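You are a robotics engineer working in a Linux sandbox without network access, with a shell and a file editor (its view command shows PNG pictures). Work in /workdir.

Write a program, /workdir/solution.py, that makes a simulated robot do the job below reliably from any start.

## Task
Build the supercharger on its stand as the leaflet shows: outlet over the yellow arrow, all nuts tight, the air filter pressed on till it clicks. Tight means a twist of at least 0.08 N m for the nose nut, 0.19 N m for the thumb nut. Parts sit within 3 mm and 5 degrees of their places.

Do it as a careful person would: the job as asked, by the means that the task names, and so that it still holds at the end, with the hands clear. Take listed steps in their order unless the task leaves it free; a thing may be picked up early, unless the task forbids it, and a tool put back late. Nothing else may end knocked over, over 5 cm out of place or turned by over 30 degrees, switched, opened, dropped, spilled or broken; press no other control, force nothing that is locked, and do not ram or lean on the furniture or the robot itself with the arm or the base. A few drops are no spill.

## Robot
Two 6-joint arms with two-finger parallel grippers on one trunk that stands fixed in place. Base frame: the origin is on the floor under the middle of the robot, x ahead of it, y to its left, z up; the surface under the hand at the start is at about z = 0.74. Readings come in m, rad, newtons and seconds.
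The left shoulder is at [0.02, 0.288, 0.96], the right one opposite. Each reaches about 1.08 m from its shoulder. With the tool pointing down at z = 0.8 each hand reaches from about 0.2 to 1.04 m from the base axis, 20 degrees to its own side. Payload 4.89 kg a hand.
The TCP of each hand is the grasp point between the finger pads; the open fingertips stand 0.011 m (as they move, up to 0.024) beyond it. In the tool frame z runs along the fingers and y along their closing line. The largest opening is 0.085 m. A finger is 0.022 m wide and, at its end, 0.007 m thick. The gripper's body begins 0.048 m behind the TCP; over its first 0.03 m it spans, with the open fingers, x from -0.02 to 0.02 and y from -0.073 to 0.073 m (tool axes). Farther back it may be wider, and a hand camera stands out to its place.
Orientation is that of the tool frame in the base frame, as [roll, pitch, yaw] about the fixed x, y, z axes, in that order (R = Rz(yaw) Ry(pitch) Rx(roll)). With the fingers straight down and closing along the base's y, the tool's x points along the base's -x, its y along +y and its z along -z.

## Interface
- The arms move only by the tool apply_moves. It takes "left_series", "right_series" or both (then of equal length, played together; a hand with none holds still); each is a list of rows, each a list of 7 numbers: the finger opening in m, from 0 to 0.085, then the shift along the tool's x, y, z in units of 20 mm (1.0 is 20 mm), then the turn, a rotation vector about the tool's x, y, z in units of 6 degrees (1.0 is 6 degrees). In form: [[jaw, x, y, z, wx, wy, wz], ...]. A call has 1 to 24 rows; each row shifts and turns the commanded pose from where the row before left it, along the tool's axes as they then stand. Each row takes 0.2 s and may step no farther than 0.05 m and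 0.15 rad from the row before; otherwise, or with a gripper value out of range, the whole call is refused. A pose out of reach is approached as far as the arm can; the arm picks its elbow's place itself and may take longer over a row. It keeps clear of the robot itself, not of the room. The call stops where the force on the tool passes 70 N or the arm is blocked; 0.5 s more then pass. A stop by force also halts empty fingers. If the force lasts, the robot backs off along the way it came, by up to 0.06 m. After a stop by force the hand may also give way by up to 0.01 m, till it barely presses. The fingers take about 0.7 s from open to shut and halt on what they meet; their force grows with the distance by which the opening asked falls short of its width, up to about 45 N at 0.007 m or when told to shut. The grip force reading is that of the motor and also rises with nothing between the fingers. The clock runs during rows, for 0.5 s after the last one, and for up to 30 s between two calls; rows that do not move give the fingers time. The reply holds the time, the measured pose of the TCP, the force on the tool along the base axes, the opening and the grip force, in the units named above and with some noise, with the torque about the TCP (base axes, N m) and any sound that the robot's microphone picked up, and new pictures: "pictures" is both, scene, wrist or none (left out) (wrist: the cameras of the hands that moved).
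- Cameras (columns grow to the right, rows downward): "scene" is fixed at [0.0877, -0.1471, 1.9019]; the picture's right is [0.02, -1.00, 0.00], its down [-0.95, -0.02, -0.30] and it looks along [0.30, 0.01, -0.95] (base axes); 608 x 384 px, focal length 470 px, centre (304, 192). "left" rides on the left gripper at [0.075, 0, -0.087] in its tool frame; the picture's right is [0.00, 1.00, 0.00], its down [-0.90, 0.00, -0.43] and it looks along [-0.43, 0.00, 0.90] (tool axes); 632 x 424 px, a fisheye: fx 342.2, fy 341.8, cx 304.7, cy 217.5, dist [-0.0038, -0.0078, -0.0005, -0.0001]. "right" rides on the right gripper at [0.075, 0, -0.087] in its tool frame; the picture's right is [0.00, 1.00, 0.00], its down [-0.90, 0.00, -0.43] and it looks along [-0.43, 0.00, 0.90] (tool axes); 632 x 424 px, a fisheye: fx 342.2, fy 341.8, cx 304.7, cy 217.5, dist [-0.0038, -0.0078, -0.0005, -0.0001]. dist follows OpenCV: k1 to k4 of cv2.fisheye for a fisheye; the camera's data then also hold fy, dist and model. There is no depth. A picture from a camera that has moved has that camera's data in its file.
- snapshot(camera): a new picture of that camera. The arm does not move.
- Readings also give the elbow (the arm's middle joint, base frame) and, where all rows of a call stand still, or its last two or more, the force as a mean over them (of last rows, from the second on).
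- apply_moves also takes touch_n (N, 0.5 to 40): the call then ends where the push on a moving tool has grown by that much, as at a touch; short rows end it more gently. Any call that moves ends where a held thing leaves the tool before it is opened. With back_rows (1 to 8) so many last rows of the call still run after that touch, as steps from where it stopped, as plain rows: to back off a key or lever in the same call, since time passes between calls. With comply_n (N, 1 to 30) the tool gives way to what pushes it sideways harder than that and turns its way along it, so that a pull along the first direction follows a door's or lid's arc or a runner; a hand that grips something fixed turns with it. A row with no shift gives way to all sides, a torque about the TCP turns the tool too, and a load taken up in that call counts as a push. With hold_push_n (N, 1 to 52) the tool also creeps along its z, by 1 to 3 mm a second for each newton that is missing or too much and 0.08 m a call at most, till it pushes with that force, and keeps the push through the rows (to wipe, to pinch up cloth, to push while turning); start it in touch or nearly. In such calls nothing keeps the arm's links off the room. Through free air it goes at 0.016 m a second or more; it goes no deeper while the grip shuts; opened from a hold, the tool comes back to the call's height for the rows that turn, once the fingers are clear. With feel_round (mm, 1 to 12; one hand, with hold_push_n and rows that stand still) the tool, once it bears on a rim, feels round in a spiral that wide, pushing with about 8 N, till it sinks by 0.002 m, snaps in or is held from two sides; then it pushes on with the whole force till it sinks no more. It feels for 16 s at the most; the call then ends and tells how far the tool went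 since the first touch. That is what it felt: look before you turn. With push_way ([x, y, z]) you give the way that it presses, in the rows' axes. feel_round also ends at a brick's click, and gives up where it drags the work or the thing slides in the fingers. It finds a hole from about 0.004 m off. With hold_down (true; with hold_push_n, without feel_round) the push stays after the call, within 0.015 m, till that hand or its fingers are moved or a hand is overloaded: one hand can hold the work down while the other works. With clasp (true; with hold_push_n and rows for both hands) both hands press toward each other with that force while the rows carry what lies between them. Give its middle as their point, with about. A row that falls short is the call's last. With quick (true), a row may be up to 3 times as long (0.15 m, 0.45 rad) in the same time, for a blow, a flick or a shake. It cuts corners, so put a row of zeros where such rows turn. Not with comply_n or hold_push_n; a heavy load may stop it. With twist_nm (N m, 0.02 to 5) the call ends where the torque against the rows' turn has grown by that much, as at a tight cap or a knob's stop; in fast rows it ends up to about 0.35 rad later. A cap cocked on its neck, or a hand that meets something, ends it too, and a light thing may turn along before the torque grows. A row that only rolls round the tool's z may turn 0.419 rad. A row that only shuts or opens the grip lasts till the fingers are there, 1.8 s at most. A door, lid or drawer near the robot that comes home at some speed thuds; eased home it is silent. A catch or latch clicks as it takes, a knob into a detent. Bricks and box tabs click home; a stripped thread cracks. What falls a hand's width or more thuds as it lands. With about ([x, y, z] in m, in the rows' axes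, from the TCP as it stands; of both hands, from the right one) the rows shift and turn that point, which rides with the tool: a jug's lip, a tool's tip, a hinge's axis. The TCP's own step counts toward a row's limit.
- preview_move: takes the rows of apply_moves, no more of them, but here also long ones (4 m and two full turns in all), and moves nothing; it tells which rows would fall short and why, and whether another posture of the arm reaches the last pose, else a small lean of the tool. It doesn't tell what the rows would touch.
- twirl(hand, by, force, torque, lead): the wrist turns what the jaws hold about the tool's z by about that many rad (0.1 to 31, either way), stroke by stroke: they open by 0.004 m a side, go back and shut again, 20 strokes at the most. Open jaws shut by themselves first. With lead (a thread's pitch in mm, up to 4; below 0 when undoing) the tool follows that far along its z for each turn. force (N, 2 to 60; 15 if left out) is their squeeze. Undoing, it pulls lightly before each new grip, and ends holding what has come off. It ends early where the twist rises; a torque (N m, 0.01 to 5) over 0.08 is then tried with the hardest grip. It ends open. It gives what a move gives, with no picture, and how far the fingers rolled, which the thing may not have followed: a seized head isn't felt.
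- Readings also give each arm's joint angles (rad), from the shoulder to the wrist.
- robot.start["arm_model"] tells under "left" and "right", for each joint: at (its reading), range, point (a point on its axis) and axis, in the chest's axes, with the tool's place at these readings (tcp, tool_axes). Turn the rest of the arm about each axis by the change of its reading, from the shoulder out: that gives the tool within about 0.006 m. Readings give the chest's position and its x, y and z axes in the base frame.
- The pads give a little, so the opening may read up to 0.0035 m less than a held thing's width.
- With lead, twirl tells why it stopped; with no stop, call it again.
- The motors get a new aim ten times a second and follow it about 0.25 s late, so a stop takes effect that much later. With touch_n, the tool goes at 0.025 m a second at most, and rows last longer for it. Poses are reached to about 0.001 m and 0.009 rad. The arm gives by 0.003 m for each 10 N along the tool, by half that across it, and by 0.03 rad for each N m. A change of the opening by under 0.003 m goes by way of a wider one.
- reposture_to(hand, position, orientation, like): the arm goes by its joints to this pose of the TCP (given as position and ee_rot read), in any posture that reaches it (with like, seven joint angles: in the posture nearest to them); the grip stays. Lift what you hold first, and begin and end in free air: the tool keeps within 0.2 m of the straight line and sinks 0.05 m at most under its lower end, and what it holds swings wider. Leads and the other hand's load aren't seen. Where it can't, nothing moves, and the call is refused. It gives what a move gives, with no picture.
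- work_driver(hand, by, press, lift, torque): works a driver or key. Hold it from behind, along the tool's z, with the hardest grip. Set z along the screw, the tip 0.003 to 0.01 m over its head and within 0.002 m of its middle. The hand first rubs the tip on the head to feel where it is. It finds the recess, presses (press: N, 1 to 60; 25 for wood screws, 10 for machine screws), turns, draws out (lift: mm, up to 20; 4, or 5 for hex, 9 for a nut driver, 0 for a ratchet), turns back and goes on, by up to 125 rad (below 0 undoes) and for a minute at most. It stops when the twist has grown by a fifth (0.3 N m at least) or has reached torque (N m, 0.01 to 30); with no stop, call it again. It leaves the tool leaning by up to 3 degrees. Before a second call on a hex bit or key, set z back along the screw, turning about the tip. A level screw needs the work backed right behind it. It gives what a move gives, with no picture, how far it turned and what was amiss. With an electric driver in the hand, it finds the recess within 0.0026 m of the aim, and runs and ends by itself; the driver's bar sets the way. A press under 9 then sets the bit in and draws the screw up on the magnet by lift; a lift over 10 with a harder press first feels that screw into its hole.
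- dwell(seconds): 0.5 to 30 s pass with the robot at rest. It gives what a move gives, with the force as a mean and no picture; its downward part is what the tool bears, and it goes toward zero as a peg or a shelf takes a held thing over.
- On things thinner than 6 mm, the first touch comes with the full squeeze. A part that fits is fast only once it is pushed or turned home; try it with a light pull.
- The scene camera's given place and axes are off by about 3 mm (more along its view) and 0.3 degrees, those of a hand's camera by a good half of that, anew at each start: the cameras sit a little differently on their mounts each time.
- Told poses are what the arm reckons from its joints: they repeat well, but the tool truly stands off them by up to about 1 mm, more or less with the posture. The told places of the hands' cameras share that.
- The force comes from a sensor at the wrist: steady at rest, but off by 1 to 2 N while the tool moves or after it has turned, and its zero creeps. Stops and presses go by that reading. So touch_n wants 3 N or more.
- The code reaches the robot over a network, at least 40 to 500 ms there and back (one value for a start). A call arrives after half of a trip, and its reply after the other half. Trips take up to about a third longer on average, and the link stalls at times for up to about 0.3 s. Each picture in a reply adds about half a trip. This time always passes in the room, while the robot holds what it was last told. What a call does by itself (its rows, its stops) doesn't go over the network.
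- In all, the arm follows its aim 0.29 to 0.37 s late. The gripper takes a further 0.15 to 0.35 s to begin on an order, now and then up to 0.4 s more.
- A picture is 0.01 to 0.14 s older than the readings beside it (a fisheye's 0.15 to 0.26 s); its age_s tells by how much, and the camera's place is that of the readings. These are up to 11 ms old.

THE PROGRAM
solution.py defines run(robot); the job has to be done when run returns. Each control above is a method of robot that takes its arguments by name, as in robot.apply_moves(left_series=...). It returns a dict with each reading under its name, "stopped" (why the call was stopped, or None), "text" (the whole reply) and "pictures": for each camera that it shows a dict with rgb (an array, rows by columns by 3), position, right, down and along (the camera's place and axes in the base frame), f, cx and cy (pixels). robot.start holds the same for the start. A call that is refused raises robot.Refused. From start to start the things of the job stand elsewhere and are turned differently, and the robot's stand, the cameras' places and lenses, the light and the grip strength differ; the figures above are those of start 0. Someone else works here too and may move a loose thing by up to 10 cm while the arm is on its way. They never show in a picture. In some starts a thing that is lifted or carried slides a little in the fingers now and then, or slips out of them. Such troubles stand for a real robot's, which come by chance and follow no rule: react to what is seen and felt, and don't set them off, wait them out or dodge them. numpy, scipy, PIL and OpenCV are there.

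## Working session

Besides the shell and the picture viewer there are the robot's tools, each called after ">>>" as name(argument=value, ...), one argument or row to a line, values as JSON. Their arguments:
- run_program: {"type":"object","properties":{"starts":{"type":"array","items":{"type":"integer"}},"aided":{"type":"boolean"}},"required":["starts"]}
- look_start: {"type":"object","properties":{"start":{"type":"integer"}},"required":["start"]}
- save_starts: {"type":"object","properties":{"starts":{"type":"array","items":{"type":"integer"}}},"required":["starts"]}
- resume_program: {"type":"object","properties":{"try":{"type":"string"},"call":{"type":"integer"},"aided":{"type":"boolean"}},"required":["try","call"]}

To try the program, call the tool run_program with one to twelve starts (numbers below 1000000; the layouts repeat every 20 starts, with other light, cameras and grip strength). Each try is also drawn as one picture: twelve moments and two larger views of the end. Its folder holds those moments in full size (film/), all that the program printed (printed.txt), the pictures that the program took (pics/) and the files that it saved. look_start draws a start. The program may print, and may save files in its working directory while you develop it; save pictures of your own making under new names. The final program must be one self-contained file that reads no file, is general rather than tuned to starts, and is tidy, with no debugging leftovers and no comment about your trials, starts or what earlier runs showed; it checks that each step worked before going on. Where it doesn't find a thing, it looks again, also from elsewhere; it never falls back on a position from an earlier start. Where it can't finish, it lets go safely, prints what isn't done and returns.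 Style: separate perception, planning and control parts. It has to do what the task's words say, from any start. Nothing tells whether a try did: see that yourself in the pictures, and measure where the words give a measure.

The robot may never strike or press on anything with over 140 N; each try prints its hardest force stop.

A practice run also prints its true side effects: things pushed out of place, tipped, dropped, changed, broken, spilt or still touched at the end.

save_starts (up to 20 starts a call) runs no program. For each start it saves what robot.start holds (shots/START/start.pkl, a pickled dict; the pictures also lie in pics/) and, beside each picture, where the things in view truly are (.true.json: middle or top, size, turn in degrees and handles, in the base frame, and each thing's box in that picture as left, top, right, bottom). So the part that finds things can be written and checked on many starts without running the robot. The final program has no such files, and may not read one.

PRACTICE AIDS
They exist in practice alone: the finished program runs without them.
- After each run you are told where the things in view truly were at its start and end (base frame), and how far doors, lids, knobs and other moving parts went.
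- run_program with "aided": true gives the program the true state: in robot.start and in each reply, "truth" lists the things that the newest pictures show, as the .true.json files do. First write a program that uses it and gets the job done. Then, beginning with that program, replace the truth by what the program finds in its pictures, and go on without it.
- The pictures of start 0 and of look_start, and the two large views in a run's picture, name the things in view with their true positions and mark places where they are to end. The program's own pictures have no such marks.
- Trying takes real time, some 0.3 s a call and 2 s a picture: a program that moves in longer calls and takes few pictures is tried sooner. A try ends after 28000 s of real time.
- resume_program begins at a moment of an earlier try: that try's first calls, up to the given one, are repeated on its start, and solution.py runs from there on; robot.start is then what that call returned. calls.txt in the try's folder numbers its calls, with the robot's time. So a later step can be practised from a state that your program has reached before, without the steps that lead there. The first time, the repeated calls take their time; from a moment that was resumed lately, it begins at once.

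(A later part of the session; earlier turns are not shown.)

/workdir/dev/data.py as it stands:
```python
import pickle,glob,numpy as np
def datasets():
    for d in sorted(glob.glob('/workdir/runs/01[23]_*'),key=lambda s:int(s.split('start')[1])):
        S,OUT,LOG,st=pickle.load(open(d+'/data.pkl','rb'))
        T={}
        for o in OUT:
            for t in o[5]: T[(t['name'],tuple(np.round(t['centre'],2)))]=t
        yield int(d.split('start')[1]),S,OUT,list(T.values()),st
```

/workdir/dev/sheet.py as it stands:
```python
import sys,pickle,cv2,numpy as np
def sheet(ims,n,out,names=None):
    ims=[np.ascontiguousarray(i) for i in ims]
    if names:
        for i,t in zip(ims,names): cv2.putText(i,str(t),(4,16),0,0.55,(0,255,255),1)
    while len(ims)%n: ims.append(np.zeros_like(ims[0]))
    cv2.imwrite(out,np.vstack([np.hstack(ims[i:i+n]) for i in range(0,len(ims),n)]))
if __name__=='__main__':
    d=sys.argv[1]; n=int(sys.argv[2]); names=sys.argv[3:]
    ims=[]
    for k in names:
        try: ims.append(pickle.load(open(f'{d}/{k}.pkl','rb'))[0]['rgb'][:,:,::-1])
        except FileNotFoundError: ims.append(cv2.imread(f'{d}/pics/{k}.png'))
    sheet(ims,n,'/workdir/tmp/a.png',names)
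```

```bash
cd /workdir && wc -l src/*.py dev/*.py && cat src/00_head.py src/10_kit.py
```

```text
  270 src/00_head.py
  129 src/10_kit.py
  225 src/20_see.py
   96 src/30_bench.py
   53 src/40_kin.py
   47 dev/collect.py
   34 dev/core.py
    8 dev/data.py
   28 dev/exp.py
   64 dev/lib.py
   27 dev/rect.py
   14 dev/sheet.py
  995 total
"""Builds the supercharger on its stand, in the order of the leaflet.

Sections: geometry, the kit, perception, planning, control, the job.
Lengths are in metres and angles in radians unless a name says otherwise.
"""
from dataclasses import dataclass, field, replace
from functools import cached_property, lru_cache

import cv2
import numpy as np
from scipy.optimize import least_squares
from scipy.spatial import Delaunay, cKDTree
from scipy.spatial.transform import Rotation

# ======================================================================
# Geometry
# ======================================================================

MM = 0.001
DEG = np.pi / 180
UP = np.array([0.0, 0.0, 1.0])
FINGERS_DOWN = np.diag([-1.0, 1.0, -1.0])


def rot_z(angle):
    c, s = np.cos(angle), np.sin(angle)
    return np.array([[c, -s, 0], [s, c, 0], [0, 0, 1]])


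def rot_y(angle):
    c, s = np.cos(angle), np.sin(angle)
    return np.array([[c, 0, s], [0, 1, 0], [-s, 0, c]])


def wrap(angle, period=2 * np.pi):
    return (angle + period / 2) % period - period / 2


def heading(angle):
    return np.array([np.cos(angle), np.sin(angle), 0.0])


def unit(v):
    return v / (np.linalg.norm(v, axis=-1, keepdims=True) + 1e-12)


def gap(a, b):
    """Distance between two points as seen from above."""
    return float(np.hypot(a[0] - b[0], a[1] - b[1]))


def at_height(p, z):
    return np.array([p[0], p[1], z])


def mm(*values):
    return np.array(values, float) * MM


def grid(*ticks):
    return np.stack(np.meshgrid(*ticks, indexing="ij"), -1).reshape(-1, len(ticks))


@dataclass(frozen=True, eq=False)
class Frame:
    """Place of a thing: the middle of its foot, and its axes as columns."""
    origin: np.ndarray = field(default_factory=lambda: np.zeros(3))
    axes: np.ndarray = field(default_factory=lambda: np.eye(3))

    @property
    def yaw(self):
        return float(np.arctan2(-self.axes[0, 1], self.axes[1, 1]))

    @property
    def upright(self):
        return self.axes[2, 2] > 0.9

    @property
    def inverse(self):
        return self.relative(Frame())

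    def to_world(self, points):
        return np.asarray(points) @ self.axes.T + self.origin

    def to_local(self, points):
        return (np.asarray(points) - self.origin) @ self.axes

    def carry(self, inner):
        return Frame(self.to_world(inner.origin), self.axes @ inner.axes)

    def relative(self, outer):
        return Frame(self.to_local(outer.origin), self.axes.T @ outer.axes)

    def shifted(self, by):
        return Frame(self.origin + by, self.axes)

    def turned(self, turn, about):
        return Frame(about + turn @ (self.origin - about), turn @ self.axes)


@dataclass(frozen=True, eq=False)
class Pose:
    """A tool pose with a level closing line; tilt swings the fingertips toward the heading yaw."""
    p: np.ndarray
    yaw: float
    tilt: float = 0.0

    @classmethod
    def nearest(cls, frame):
        along = frame.axes[:, 2]
        return cls(frame.origin, frame.yaw, float(np.arctan2(along @ heading(frame.yaw), -along[2])))

    @cached_property
    def frame(self):
        return Frame(self.p, rot_z(self.yaw) @ rot_y(-self.tilt) @ FINGERS_DOWN)

    def shifted(self, by):
        return replace(self, p=self.p + by)

    def at(self, z):
        return replace(self, p=at_height(self.p, z))

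    def swung(self, angle, about):
        return Pose(about + rot_z(angle) @ (self.p - about), self.yaw + angle, self.tilt)


def outside_by(excess):
    """Signed distance to a body, from how far a point exceeds it along each of its directions."""
    return np.linalg.norm(np.maximum(excess, 0), axis=-1) + np.minimum(excess.max(-1), 0)


def circle(radius, z):
    """Points round a circle about the z axis, and their tangents."""
    angle = np.linspace(0, 2 * np.pi, int(np.clip(radius / (0.3 * MM), 20, 90)), endpoint=False)
    c, s = np.cos(angle), np.sin(angle)
    return np.c_[radius * c, radius * s, np.full_like(c, z)], np.c_[-s, c, np.zeros_like(c)]


def segment(a, b):
    """Points along a straight line, and their tangents."""
    count = int(np.clip(np.linalg.norm(b - a) / (2 * MM), 1, 30))
    share = (np.arange(count)[:, None] + 0.5) / count
    return a + share * (b - a), np.tile(unit(b - a), (count, 1))


@dataclass(frozen=True, eq=False)
class Tube:
    """A cylinder about the z axis of its frame; crisp names those of its edges that show in a picture."""
    radius: float
    low: float
    high: float
    bore: float
    paint: str
    crisp: str
    frame: Frame

    @property
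    def bounds(self):
        return np.array([[-self.radius, -self.radius, self.low], [self.radius, self.radius, self.high]])

    def distance(self, q, hollow):
        rho = np.hypot(q[..., 0], q[..., 1])
        across = np.maximum(rho - self.radius, self.bore - rho if hollow and self.bore else -1)
        return outside_by(np.stack([across, np.maximum(self.low - q[..., 2], q[..., 2] - self.high)], -1))

    def edges(self, eye):
        found = [circle(r, z) for r in (self.radius, self.bore) if r
                 for end, z in (("foot", self.low), ("top", self.high)) if end in self.crisp]
        span = np.hypot(eye[0], eye[1])
        if span > self.radius and "sides" in self.crisp:
            for side in (-1, 1):
                foot = self.radius * heading(np.arctan2(eye[1], eye[0]) + side * np.arccos(self.radius / span))
                found.append(segment(foot + self.low * UP, foot + self.high * UP))
        return found


@dataclass(frozen=True, eq=False)
class Ball:
    radius: float
    paint: str
    frame: Frame

    @property
    def bounds(self):
        return np.outer([-1, 1], np.full(3, self.radius))

    def distance(self, q, hollow):
        return np.linalg.norm(q, axis=-1) - self.radius

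    def edges(self, eye):
        sine = self.radius / np.linalg.norm(eye)
        facing = Rotation.align_vectors([eye], [UP])[0]
        return [tuple(facing.apply(v) for v in circle(self.radius * np.sqrt(1 - sine ** 2), self.radius * sine))]


@dataclass(frozen=True, eq=False)
class Box:
    bounds: np.ndarray
    paint: str
    crisp: str
    frame: Frame

    def distance(self, q, hollow):
        return outside_by(np.maximum(self.bounds[0] - q, q - self.bounds[1]))

    def edges(self, eye):
        corner = grid(*self.bounds.T)
        return [segment(corner[i], corner[i | bit]) for i in range(8) for bit in (1, 2, 4)
                if not i & bit and ("sides" if bit == 1 else "top" if i & 1 else "foot") in self.crisp]


def tube(radius, low, high, paint, bore=0, crisp="top sides foot", at=(0, 0, 0), axes=np.eye(3)):
    """A Tube, from sizes in millimetres."""
    return Tube(*mm(radius, low, high, bore), paint, crisp, Frame(mm(*at), axes))


def box(x, y, z, paint, crisp="top sides foot", axes=np.eye(3)):
    """A Box, from its three ranges in millimetres."""
    return Box(np.sort(np.array([x, y, z]).T * MM, axis=0), paint, crisp, Frame(axes=axes))


class Shape:
    """A rigid thing as a union of painted solids."""

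    def __init__(self, *solids):
        self.solids = solids

    def distance(self, points, hollow=True):
        return np.min([s.distance(s.frame.to_local(points), hollow) for s in self.solids], axis=0)

    @lru_cache(maxsize=None)
    def shell(self, step, offset=0.0):
        """Points a step apart on the outside, or that far off it, with their normals and paints."""
        points, normals, paints = [], [], []
        for solid in self.solids:
            low, high = solid.bounds + np.array([[-1], [1]]) * (offset + 0.45 * step)
            q = grid(*[np.linspace(a, b, int((b - a) / step) + 2) for a, b in zip(low, high)])
            miss = solid.distance(q, False) - offset
            q, miss = q[abs(miss) < step / 2], miss[abs(miss) < step / 2]
            normal = unit(np.stack([solid.distance(q + d, False) - solid.distance(q - d, False)
                                    for d in 1e-5 * np.eye(3)], -1))
            q = q - normal * miss[:, None]
            keep = self.distance(solid.frame.to_world(q + 0.1 * MM * normal), not offset) > offset
            if not offset:
                keep &= solid.distance(q, True) < 0.1 * MM
            points.append(solid.frame.to_world(q[keep]))
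            normals.append(normal[keep] @ solid.frame.axes.T)
            paints += [solid.paint] * keep.sum()
        return np.vstack(points), np.vstack(normals), np.array(paints)

    def hides(self, points, eye):
        """Which points the shape covers as seen from the eye."""
        steps = 0.4 * MM * np.arange(2, 40) ** 1.6
        rays = points[:, None] + unit(eye - points)[:, None] * steps[:, None]
        return (self.distance(rays) < -0.12 * MM).any(axis=1)

    def edges(self, eye):
        """The edge points that show from the eye, and their tangents."""
        points, tangents = [], []
        for solid in self.solids:
            others = [other for other in self.solids if other is not solid and other.paint == solid.paint]
            for p, t in solid.edges(solid.frame.to_local(eye)):
                p = solid.frame.to_world(p)
                free = Shape(*others).distance(p) > 0.1 * MM if others else np.ones(len(p), bool)
                points.append(p[free])
                tangents.append(t[free] @ solid.frame.axes.T)
        points, tangents = np.vstack(points), np.vstack(tangents)
        shown = ~self.hides(points, eye)
        return points[shown], tangents[shown]


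# ======================================================================
# The kit and the hand (sizes in millimetres)
# ======================================================================

QUARTERS = np.arange(4) * 90 * DEG
STUDS = [71 * heading(angle) for angle in QUARTERS]
STUD_TOP = 144 * MM
SHAFT_TOP = 146 * MM
LYING = rot_y(90 * DEG)
BENCH_TOP = 0.74
CRADLE = 3 * MM

STAND = Shape(
    box((-95.1, 95.1), (-95.1, 95.1), (0, 10), "slate", crisp="top"),
    box((-46, -36), (-78, -42), (9, 10.3), "gold", crisp=""),
    box((-76, -62), (-75, -25), (9, 10.3), "gold", crisp=""),
    *[tube(3.9, 10, 13, "grey", crisp="top", at=corner) for corner in grid([-86, 86], [-86, 86], [0])],
    tube(44.3, 10, 26, "grey", bore=29, crisp="top"),
    tube(28.9, 10, 20, "grey", crisp=""),
    tube(12.8, 20, 20.6, "copper", bore=9.4, crisp="top"),
    *[box((40, 71), (-9.2, 9.2), (10, 26), "grey", crisp="top", axes=rot_z(angle)) for angle in QUARTERS],
    *[tube(10.8, 10, 26, "grey", crisp="top", at=stud) for stud in STUDS],
    *[tube(2.75, 26, 143, "steel", crisp="sides", at=stud) for stud in STUDS],
    *[tube(2.1, 143, 144, "steel", crisp="top", at=stud) for stud in STUDS])
RACK = Shape(
    box((-25, 25), (-23, 177), (0, 8), "grey"),
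    tube(16, 8, 22, "grey"),
    *[tube(2.5, 8, 28, "steel", at=(0, 48 + 36 * peg, 0), crisp="") for peg in range(4)])
LEANING = rot_y(-57 * DEG)
LEAFLET = Shape(box((0, 300), (-210, 210), (-2, 0), "grey", crisp="top", axes=LEANING))
LEAFLET_FOOT = Shape(*[box(x, y, (-1, 0), paint, axes=LEANING) for paint, x, y in (
    ("grey", (0, 25), (-210, 210)), ("grey", (25, 150), (-210, -185)), ("grey", (25, 150), (185, 210)),
    ("bench", (-30, 0), (-240, 240)), ("bench", (0, 100), (-240, -210)), ("bench", (0, 100), (210, 240)))])


@dataclass(frozen=True, eq=False)
class Kind:
    """A sort of part: what it looks like and how it is held."""
    name: str
    shape: Shape
    height: float
    radius: float
    width: float           # between the pads
    hold: float            # height of the fingertips over its foot
    count: int = 1
    symmetry: int = 0      # how often it repeats in a turn; 0 if it is round
    reversible: bool = False


def kind(name, solids, height, radius, width, hold, **traits):
    return Kind(name, Shape(*solids), *mm(height, radius, width, hold), **traits)


ROTOR = kind("rotor", [
    tube(12, 14, 66, "black"), tube(7, 66, 78, "steel"), tube(5, 0, 132, "steel"), tube(3, 132, 144, "steel")],
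    height=144, radius=12, width=10, hold=105)
STATOR = kind("stator", [
    tube(23, 0, 5, "copper", bore=13), tube(24, 5, 45, "black", bore=13), tube(23, 45, 50, "copper", bore=13)],
    height=50, radius=24, width=48, hold=38, reversible=True)
JACKET = kind("cooling jacket", [tube(29, 0, 58, "red", bore=24.5)],
              height=58, radius=29, width=58, hold=48, reversible=True)
SPACER = kind("spacer", [tube(7, 0, 55, "black", bore=3.5)],
              height=55, radius=7, width=13.5, hold=41, count=4, reversible=True)
PLATE = kind("back plate", [
    tube(56, 0, 8, "grey", bore=13.2), tube(20, 8, 18, "grey", bore=13.2),
    *[box((50, 66), (-7, 7), (0, 8), "grey", axes=rot_z(angle), crisp="") for angle in QUARTERS],
    *[tube(10, 0, 8, "grey", bore=4.5, at=stud) for stud in STUDS]],
    height=18, radius=81, width=40, hold=9.5, symmetry=4)
BEARING = kind("bearing", [
    tube(13, 0, 12, "steel", bore=5.3), tube(13, 11, 12.1, "grey", bore=11.2, crisp=""),
    tube(11.2, 11, 12.2, "rose", bore=7.3)],
    height=12, radius=13, width=26, hold=6, reversible=True)
SEAL = kind("seal ring", [tube(29, 0, 16, "green", bore=20)],
            height=16, radius=29, width=58, hold=4, reversible=True)
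COLLAR = kind("shaft collar", [tube(8.5, 0, 10, "copper", bore=5.3)],
              height=10, radius=8.5, width=16.5, hold=3, reversible=True)
WHEEL = kind("compressor wheel", [
    tube(30, 0, 2.5, "gold"), tube(22, 2.5, 8, "gold", crisp=""), tube(15, 8, 20, "gold", crisp=""),
    tube(9, 20, 26, "gold", bore=5.3)],
    height=26, radius=30, width=58.5, hold=1.3)
NOSE_NUT = kind("nose nut", [tube(9, 0, 13, "purple"), Ball(8 * MM, "purple", Frame(mm(0, 0, 12)))],
                height=20, radius=9, width=17.2, hold=3)
VOLUTE = kind("volute", [
    tube(58, 0, 30, "grey", crisp=""), tube(38, 30, 44, "grey", bore=22.5, crisp=""),
    tube(25.5, 44, 70, "grey", bore=22.5),
    *[tube(9, 0, 37, "grey", bore=4.5, at=stud) for stud in STUDS],
    tube(16, 0, 110, "grey", at=(0, -46.5, 20), axes=LYING)],
    height=70, radius=81, width=52, hold=47, symmetry=1)
THUMB_NUT = kind("thumb nut", [tube(12.5, 0, 17, "gold", bore=3.5)],
                 height=17, radius=12.5, width=24.8, hold=4, count=4)
COUPLER = kind("outlet coupler", [tube(20.5, 0, 46, "blue", bore=16.5)],
               height=46, radius=20.5, width=40.7, hold=10, reversible=True)
FILTER = kind("air filter", [
    tube(30, 0, 6, "black"), tube(28, 6, 46, "red", crisp=""), tube(26.5, 46, 51, "black")],
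    height=51, radius=30, width=53, hold=32)
KINDS = [ROTOR, STATOR, JACKET, SPACER, PLATE, BEARING, SEAL, COLLAR, WHEEL, NOSE_NUT, VOLUTE, THUMB_NUT,
         COUPLER, FILTER]

ROTOR_IN_RACK = Frame(mm(0, 0, 10))
FULL_RACK = Shape(*RACK.solids, *[replace(solid, frame=ROTOR_IN_RACK) for solid in ROTOR.shape.solids])

WIDEST = 0.085
PALM = 0.048
PAD_HALF_WIDTH = 0.011
CAMERA = mm(75, 0, -87)


def fingertip(opening):
    """How far the fingertips stand beyond the TCP."""
    return np.sqrt(0.05715 ** 2 - (opening / 2 - 0.0049) ** 2) - 0.0325


def finger_solids(opening_mm):
    """Pads and linkage in the tool's frame."""
    half, tip = opening_mm / 2, fingertip(opening_mm * MM) / MM
    links = ((11, half, half + 7.5, tip - 38, tip), (14, half, half + 20, tip - 45, tip - 34),
             (20, half, half + 32, tip - 66, tip - 41), (20, min(half, 20), 66, -95, -62))
    return [box((-depth, depth), (side * inner, side * outer), (low, high), "black")
            for side in (-1, 1) for depth, inner, outer, low, high in links]


@lru_cache(maxsize=None)
def hand_points(opening_mm):
    """Points on the fingers, body, camera and wrist in the tool's frame."""
    near = Shape(*finger_solids(opening_mm), box((-20, 20), (-45, 45), (-95, -48), "black"))
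    far = Shape(tube(45, -300, -78, "black"), box((35, 100), (-25, 25), (-130, -72), "black"))
    return np.vstack([near.shell(5 * MM)[0], far.shell(10 * MM)[0]])
```

```bash
cd /workdir && cat src/20_see.py src/30_bench.py src/40_kin.py
```

```text
# ======================================================================
# Perception
# ======================================================================

def ramp(x, zero, one):
    return np.clip((x - zero) / (one - zero), 0, 1)


def paint_maps(rgb):
    """How well each pixel fits each paint, judged against the colour of the bench top."""
    rgb = cv2.GaussianBlur(rgb.astype(np.float32), (0, 0), 0.7)
    log = np.log(rgb + 8)
    redness, yellowness, light = log[..., 0] - log[..., 1], log[..., 1] - log[..., 2], log.max(-1)
    bench = (redness > 0.02) & (redness < 0.35) & (yellowness > 0.12) & (yellowness < 0.6) & (light > np.log(70))
    if not bench.any():
        bench[:] = True
    r, y, v = (channel - np.median(channel[bench]) for channel in (redness, yellowness, light))
    glare = 0.6 * ramp(rgb[..., 0], 225, 250) * ramp(y, -0.25, -0.12)
    neutral = ramp(y, -0.07, -0.15) * ramp(y, -0.6, -0.45) * ramp(abs(r + 0.1), 0.25, 0.15)
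    return {
        "bench": ramp(np.hypot(r, y), 0.1, 0.06) * ramp(v, -0.9, -0.6),
        "black": ramp(v, -1.2, -2.0) * ramp(r, 0.5, 0.3),
        "slate": neutral * ramp(v, 0.15, -0.1) * ramp(v, -1.6, -1.3),
        "grey": neutral * ramp(v, -1.1, -0.6),
        "red": ramp(r, 0.35, 0.6) * ramp(y - 0.3 * r, -0.15, -0.3),
        "copper": np.maximum(ramp(r, 0.08, 0.25) * ramp(y - 0.3 * r, -0.4, -0.25) * ramp(y - r, 0.35, 0.1), glare),
        "rose": ramp(r - 0.42 * y, 0.03, 0.09) * ramp(y - 0.4 * r, 0.0, -0.08) * ramp(v, -0.5, -0.2) * ramp(r, 1, 0.7),
        "gold": np.maximum(ramp(y, 0.15, 0.35) * ramp(y - r, 0.0, 0.2) * ramp(r, -0.3, -0.15), glare),
        "green": ramp(r, -0.25, -0.45) * ramp(y, -0.25, -0.1),
        "blue": ramp(y, -0.5, -0.7) * ramp(r, -0.2, -0.4),
        "purple": ramp(y, -0.4, -0.7) * ramp(r, -0.05, 0.1)}


class View:
    """One picture with its camera; a hand's picture also knows the hand that is in it."""

    def __init__(self, picture, tool=None, opening=None, mount=Frame()):
        self.picture, self.tool, self.opening = picture, tool, opening
        self.told = Frame(np.array(picture["position"]), np.array([picture[k] for k in ("right", "down", "along")]).T)
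        self.camera = self.told.carry(mount)
        self.size = np.array(picture["rgb"].shape[1::-1])

    @property
    def eye(self):
        return self.camera.origin

    def project(self, points, camera=None):
        q = (camera or self.camera).to_local(points)
        lens = self.picture
        if lens.get("model") == "fisheye":
            off_axis = np.hypot(q[..., 0], q[..., 1]) + 1e-12
            angle = np.arctan2(off_axis, q[..., 2])
            scale = angle * np.polyval([*lens["dist"][::-1], 1], np.minimum(angle, 1.5) ** 2) / off_axis
        else:
            scale = 1 / np.maximum(q[..., 2], 1e-6)
        centre = [lens["cx"] - 0.5, lens["cy"] - 0.5]
        return q[..., :2] * scale[..., None] * [lens["f"], lens.get("fy", lens["f"])] + centre

    @staticmethod
    def sample(image, pixels):
        """The image between its pixels, and zero outside it."""
        table = pixels.reshape(-1, pixels.shape[-2], 2).astype(np.float32)
        values = np.concatenate([cv2.remap(image, table[i:i + 30000], None, cv2.INTER_LINEAR)
                                 for i in range(0, len(table), 30000)])
        return values.reshape(pixels.shape[:-1] + image.shape[2:])

    @cached_property
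    def paints(self):
        return {name: image.astype(np.float32) for name, image in paint_maps(self.picture["rgb"]).items()}

    @cached_property
    def tones(self):
        return cv2.GaussianBlur(np.sqrt(self.picture["rgb"].astype(np.float32) + 4), (0, 0), 0.8)

    @cached_property
    def clear(self):
        """One where the hand is not in the way."""
        mask = np.ones(self.size[::-1], np.float32)
        if self.tool is not None:
            for solid in finger_solids(round(self.opening / MM)):
                outline = np.vstack([points for points, _ in solid.edges(CAMERA)])
                pixels = self.project(self.tool.to_world(outline)).astype(np.int32)
                cv2.fillConvexPoly(mask, cv2.convexHull(pixels), 0)
            mask[-20:] = 0
        return cv2.erode(mask, np.ones((7, 7)))

    def shows(self, point):
        return self.sample(self.clear, self.project(point[None]))[0] > 0.5


@lru_cache(maxsize=None)
def swatches(shape):
    """For each paint, points on the shape; and points just beside it. All come with their normals."""
    extent = max(np.ptp(solid.bounds, axis=0).max() for solid in shape.solids)
    step = max(extent / 60, 0.8 * MM)
    skin, skin_normals, paints = shape.shell(step)
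    halo, halo_normals, _ = shape.shell(step, 3.5 * MM + extent / 50)
    shuffled = np.random.default_rng(0).permutation
    patches = {}
    for paint in sorted(set(paints) - {"steel"}):
        chosen = shuffled(np.flatnonzero(paints == paint))
        patches[paint] = skin[chosen], skin_normals[chosen]
    chosen = shuffled(len(halo))
    return patches, (halo[chosen], halo_normals[chosen])


def likeness(shape, origins, axes, views, count=200, rough=False):
    """For each place, how far the pictures show the shape's paints on it and not beside it (1 at best)."""
    patches, halo = swatches(shape)

    def mean_paint(points, normals, paints, weigh, unseen):
        points, normals = points @ axes.T, normals @ axes.T
        total, weight = np.zeros((len(paints), len(origins))), np.zeros(len(origins))
        for view in views:
            pixels = view.project(origins[:, None] + points)
            share = weigh(unit(view.eye - origins - points.mean(0)) @ normals.T)
            share *= view.sample(view.clear, pixels) / (share.sum(1, keepdims=True) + 1e-9)
            share *= share.sum(1, keepdims=True)
            weight += share.sum(1)
            total += [(share * (view.sample(view.paints[paint], pixels) - unseen)).sum(1) for paint in paints]
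        return unseen + total / np.maximum(weight, 0.15)

    contrast = np.vstack([mean_paint(points[:count], normals[:count], [paint], lambda facing: facing.clip(0), 0)
                          for paint, (points, normals) in patches.items()])
    if not rough and "bench" not in patches:
        contrast -= mean_paint(halo[0][:2 * count], halo[1][:2 * count], list(patches),
                               lambda facing: np.exp(-(facing / 0.25) ** 2), 1)
    return 0.5 * (contrast.clip(0).mean(0) + contrast.clip(0).min(0))


def climb(shape, frame, views, step, turn):
    """Slides and turns a place on the level to where the likeness is greatest."""
    around = grid(np.arange(-2, 3), np.arange(-2, 3), [0]) / 2
    middle = np.mean([points.mean(0) for points, _ in swatches(shape)[0].values()], axis=0)
    for scale in (1, 1, 0.5, 0.25, 0.12):
        turned = [frame.turned(rot_z(a), frame.to_world(middle)) for a in {0, -turn * scale, turn * scale}]
        scores = np.array([likeness(shape, f.origin + around * step * scale, f.axes, views) for f in turned])
        which, where = np.unravel_index(scores.argmax(), scores.shape)
        frame = turned[which].shifted(around[where] * step * scale)
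    return float(scores.max()), frame


def search(shape, rests, spots, step, views, most):
    """The likeliest places of a shape that rests in one of the given ways on one of the spots."""
    scores = np.ones((len(rests), len(spots)))
    for count, keep in ((8, scores.size), (30, 8000), (120, 400)):
        chosen = scores >= max(0.08, np.sort(scores, axis=None)[-min(keep, scores.size)])
        scores[:] = 0
        for row, rest, short in zip(scores, rests, chosen):
            if short.any():
                row[short] = likeness(shape, spots[short] + rest.origin, rest.axes, views, count, rough=count < 10)
    found = []
    while len(found) < most and scores.max() > 0.08:
        which, where = np.unravel_index(scores.argmax(), scores.shape)
        turn = 6 * DEG if len(rests) > 1 else 0
        found.append(climb(shape, rests[which].shifted(spots[where]), views, step, turn))
        scores[:, np.linalg.norm(spots - spots[where], axis=1) < 3 * step] = 0
    return sorted(found, key=lambda item: -item[0])


def trace_edges(view, camera, points, tangents, reach):
    """Looks across each expected edge for a true one: which points show, the normals, and the offsets in pixels."""
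    pixels = view.project(points, camera)
    normals = unit(view.project(points + 0.1 * MM * tangents, camera) - pixels)[:, ::-1] * [1, -1]
    offsets = np.arange(-reach - 1, reach + 1.01, 0.5)
    across = pixels[:, None] + offsets[:, None] * normals[:, None]
    profile = view.sample(view.tones, across)
    slope = np.linalg.norm(profile[:, 2:] - profile[:, :-2], axis=-1)
    before, here, after = slope[:, :-2], slope[:, 1:-1], slope[:, 2:]
    merit = (here >= before) * (here > after) * (here > 0.22) * np.sqrt(here) * np.exp(-(offsets[2:-2] / reach) ** 2)
    best = np.arange(len(points)), merit.argmax(1)
    finer = 0.25 * (after - before)[best] / np.maximum((2 * here - before - after)[best], 1e-6)
    miss = np.where(merit[best] > 0, offsets[2:-2][best[1]] + finer, np.nan)
    return view.sample(view.clear, across).min(1) > 0.5, pixels, normals, miss


def nudge(values):
    return Frame(values[:3], Rotation.from_rotvec(values[3:]).as_matrix())


@dataclass(frozen=True)
class Fit:
    frame: Frame
    mount: Frame       # how the camera sits off its told place
    support: float     # share of the expected edges that the pictures show


def fit_edges(shape, frame, views, spread, mount_spread=(0,) * 6, reaches=(5, 3, 2, 2), axes=np.eye(3)):
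    """Moves a shape onto the edges in the pictures.

    The spreads say how far the shape may shift along and turn about the given axes, and the camera likewise.
    """
    spread = np.r_[spread, mount_spread]
    free = np.flatnonzero(spread)
    pivot = Frame(frame.origin, axes)

    def place(x):
        values = np.zeros(12)
        values[free] = x * spread[free]
        return pivot.carry(nudge(values[:6])).carry(pivot.relative(frame)), nudge(values[6:])

    def residuals(x, traces):
        moved, mount = place(x)
        out = [((view.project(moved.to_world(points), view.camera.carry(mount)) - pixels) * normals).sum(1)
               for view, points, pixels, normals in traces]
        out = [2.5 * np.sign(e) * np.sqrt(np.log1p((e / softness) ** 2) * 30 / max(len(e), 30)) * softness
               for e in out]
        return np.concatenate(out + [x])

    x = np.zeros(len(free))
    outlines = [shape.edges(frame.to_local(view.eye)) for view in views]
    for reach in reaches:
        moved, mount = place(x)
        softness, traces, misses = reach / 4, [], []
        for view, (points, tangents) in zip(views, outlines):
            shown, pixels, normals, miss = trace_edges(view, view.camera.carry(mount), moved.to_world(points),
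                                                       tangents @ moved.axes.T, reach)
            misses.append(miss[shown])
            good = shown & np.isfinite(miss)
            traces.append((view, points[good], (pixels + miss[:, None] * normals)[good], normals[good]))
        x = least_squares(residuals, x, args=(traces,), max_nfev=12).x
    misses = np.concatenate(misses)
    return Fit(*place(x), float((abs(misses) < 1.2).sum() / max(len(misses), 20)))


@dataclass(eq=False)
class Part:
    kind: Kind
    frame: Frame

    @property
    def middle(self):
        return self.frame.to_world(UP * self.kind.height / 2)


def turns(count, span=2 * np.pi):
    return [Frame(axes=rot_z(span * i / count)) for i in range(count)]


def rests(kind, lying):
    """The ways in which a part may rest on the bench, with its middle over the origin."""
    if not lying:
        return turns(24 // kind.symmetry, 2 * np.pi / kind.symmetry) if kind.symmetry else [Frame()]
    on_side = Frame(np.array([-kind.height / 2, 0, kind.radius + (CRADLE if kind is COUPLER else 0)]), LYING)
    return [turn.carry(on_side) for turn in (turns(10, np.pi) if kind.reversible else turns(20))]


def find_stand(views):
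    """The stand's rough place, or None."""
    spots = grid(np.arange(0.25, 1.1, 0.02), np.arange(-0.6, 0.6, 0.02), [BENCH_TOP])
    found = search(STAND, turns(24), spots, 0.02, views, 3)
    return found[0][1] if found and found[0][0] > 0.25 else None


class Bench:
    """What is known of the things on the bench."""
    SURE = 0.25

    def __init__(self, stand):
        self.stand = stand
        self.outline = self.rack = self.leaflet = None
        self.loose, self.seated = [], []

    @property
    def top(self):
        return self.stand.origin[2]

    def find_outline(self, views):
        """The bench top is the largest patch that all pictures show in its colour."""
        ticks = [self.stand.origin[i] + np.arange(-0.7, 0.7, 0.01) for i in (0, 1)]
        cells = grid(*ticks, [self.top]).reshape(len(ticks[0]), -1, 3)
        pixels = [view.project(cells) for view in views]
        bare = sum(view.sample(view.paints["bench"] * view.clear, p) for view, p in zip(views, pixels))
        seen = sum(view.sample(view.clear, p) for view, p in zip(views, pixels))
        patch = cv2.morphologyEx((bare > 0.7 * seen + 0.1).astype(np.uint8), cv2.MORPH_OPEN, np.ones((3, 3)))
        _, labels, stats, _ = cv2.connectedComponentsWithStats(patch)
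        large = 1 + np.flatnonzero(stats[1:, cv2.CC_STAT_AREA] > 0.2 * stats[1:, cv2.CC_STAT_AREA].max())
        self.outline = Delaunay(cells[np.isin(labels, large), :2])

    def spots(self, step, near=None, within=0.7):
        """Places where a part could rest, each at the height of what it would rest on."""
        middle = self.stand.origin if near is None else near
        spots = grid(*[middle[i] + np.arange(-within, within + step / 2, step) for i in (0, 1)], [self.top])
        spots = spots[self.outline.find_simplex(spots[:, :2]) >= 0]
        if self.leaflet:
            local = self.leaflet.to_local(spots)
            spots = spots[(local[:, 0] < 0) | (abs(local[:, 1]) > 0.21)]
        spots = spots[np.linalg.norm(spots - self.stand.origin, axis=1) > 0.048]
        spots[:, 2] = self.floor(spots)
        return spots

    def floor(self, spots):
        height = np.full(len(spots), self.top)
        for frame, shape in ((self.stand, STAND), (self.rack, RACK)):
            if frame:
                low, high = shape.solids[0].bounds
                local = frame.to_local(spots)[:, :2]
                height[((local > low[:2]) & (local < high[:2])).all(1)] += high[2]
        return height

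    def find_fixtures(self, views):
        if not self.leaflet:
            facing_robot = [Frame(axes=rot_z(angle * DEG)) for angle in range(-40, 41, 8)]
            found = search(LEAFLET_FOOT, facing_robot, self.spots(0.02, within=0.36), 0.02, views, 3)
            if found and found[0][0] > 0.15:
                self.leaflet = found[0][1]
        if not self.rack:
            found = search(FULL_RACK, turns(24), self.spots(0.012), 0.012, views, 3)
            if found and found[0][0] > self.SURE:
                self.rack = found[0][1]
                self.loose.append(Part(ROTOR, self.rack.carry(ROTOR_IN_RACK)))

    def missing(self, kind):
        return kind.count - sum(part.kind is kind for part in self.loose + self.seated)

    def sightings(self, kind, views, lying, near=None, within=0.7):
        step = float(np.clip(0.7 * kind.radius, 5 * MM, 15 * MM))
        found = search(kind.shape, rests(kind, lying), self.spots(step, near, within), step, views,
                       kind.count + 3)
        return [(score, Part(kind, frame)) for score, frame in found]
class Reach:
    """Closed-form kinematics of one arm in its elbow-up posture."""
    ROLL_LIMIT = 2.9
    NEAREST_WRIST = 0.26

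    def __init__(self, model, chest):
        point, axis = np.array(model["point"]), np.array(model["axis"])
        self.base = point[0] + chest

        def in_plane(a, b):
            return float(np.linalg.norm(np.cross(point[a] - point[b], axis[1])))

        self.farthest_wrist = in_plane(3, 1) + in_plane(4, 3) - 0.008
        self.offset = float((point[5] - point[0]) @ axis[1])
        self.wrist_link = abs(float((point[6] - point[5]) @ axis[5]))
        to_tcp = np.array(model["tcp"]) - point[5]
        self.tool_link = abs(float(to_tcp @ axis[6]))

    def solve(self, pose):
        """Heading of the arm's plane, distance of the wrist from the shoulder, roll of the tool."""
        x_axis, _, z_axis = pose.frame.axes.T
        centre = pose.p - self.tool_link * z_axis - self.base
        radius = max(np.hypot(*centre[:2]), abs(self.offset) + 1e-6)
        bearing = np.arctan2(centre[1], centre[0]) - np.arcsin(self.offset / radius)
        link = unit(np.cross(z_axis, heading(bearing + np.pi / 2)))
        wrist = centre - self.wrist_link * link
        roll = np.arctan2(np.cross(link, -x_axis) @ z_axis, link @ -x_axis)
        return bearing, float(np.hypot(wrist @ heading(bearing), wrist[2])), float(roll)

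    def allows(self, *poses):
        for pose in poses:
            _, stretch, roll = self.solve(pose)
            if not self.NEAREST_WRIST < stretch < self.farthest_wrist or abs(roll) > self.ROLL_LIMIT:
                return False
        return True

    def unwound_yaw(self, pose):
        """The pose's yaw, counted so that going from one to another keeps the wrist off its stop."""
        bearing, _, roll = self.solve(pose)
        return bearing - roll + wrap(pose.yaw - bearing + roll)

    def between(self, a, b, share, swing):
        """A pose on the way from a to b: on the straight line, or swinging round the arm's base."""
        p = a.p + share * (b.p - a.p)
        if swing:
            ends = [complex(*(end.p - self.base)[:2]) for end in (a, b)]
            radius = abs(ends[0]) + share * (abs(ends[1]) - abs(ends[0]))
            angle = np.angle(ends[0]) + share * np.angle(ends[1] / ends[0])
            p = at_height(self.base + radius * heading(angle), p[2])
        yaw = (1 - share) * self.unwound_yaw(a) + share * self.unwound_yaw(b)
        return Pose(p, yaw, a.tilt + share * (b.tilt - a.tilt))
```

```bash
cd /workdir && cat dev/core.py
```

```text
import glob,sys,pickle,time
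sys.path.insert(0,'/workdir/dev')
for _f in sorted(glob.glob('/workdir/src/*.py')): exec(compile(open(_f).read(),_f,'exec'))
from sheet import sheet
from data import datasets
np.set_printoptions(precision=2,suppress=True,linewidth=200)
TN={'long spacer':'spacer','sealed bearing':'bearing'}
KN={k.name:k for k in KINDS}
def true_frame(t):
    k=KN[TN.get(t['name'],t['name'])]; c=np.array(t['centre']); yaw=t['yaw']*DEG
    if t['tilt']>45 or k is COUPLER:
        A=rot_z(yaw)@LYING; return k,Frame(c-A[:,2]*k.height/2,A)
    if k is VOLUTE: c=c-.0145*heading(yaw)
    return k,Frame(at_height(c,t['foot_top_z'][0]),rot_z(yaw))
def crop(v,P,half,n=300,shapes=(),gamma=.75):
    uv=v.project(np.array(P)); h=half*342/np.linalg.norm(P-v.eye); s=2*h/n
    M=np.array([[s,0,uv[0]-h],[0,s,uv[1]-h]])
    im=cv2.warpAffine(v.picture['rgb'][:,:,::-1].copy(),M,(n,n),flags=cv2.INTER_CUBIC|cv2.WARP_INVERSE_MAP)
    im=((im/255.)**gamma*255).astype(np.uint8)
    for sh,f in shapes:
        p,_=sh.edges(f.to_local(v.eye))
        for q in (v.project(f.to_world(p))-(uv-h))/s: cv2.circle(im,tuple((q*8).astype(int)),6,(255,255,0),-1,cv2.LINE_AA,3)
    return im
def overlay(v,shapes):
    im=v.picture['rgb'][:,:,::-1].copy()
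    for sh,f in shapes:
        p,_=sh.edges(f.to_local(v.eye))
        for q in v.project(f.to_world(p)):
            if abs(q).max()<2000: cv2.circle(im,tuple(np.round(q).astype(int)),0,(255,255,0),-1)
    return im
def dviews(OUT): return [View(o[2],Frame(o[3],o[4]),.085) for o in OUT]
def cviews(n,OUT):
    CAL=pickle.load(open('/workdir/tmp/cal.pkl','rb'))
    return [View(o[2],Frame(o[3],o[4]),.085,Frame(*CAL[n,o[1]][:2])) for o in OUT]
```

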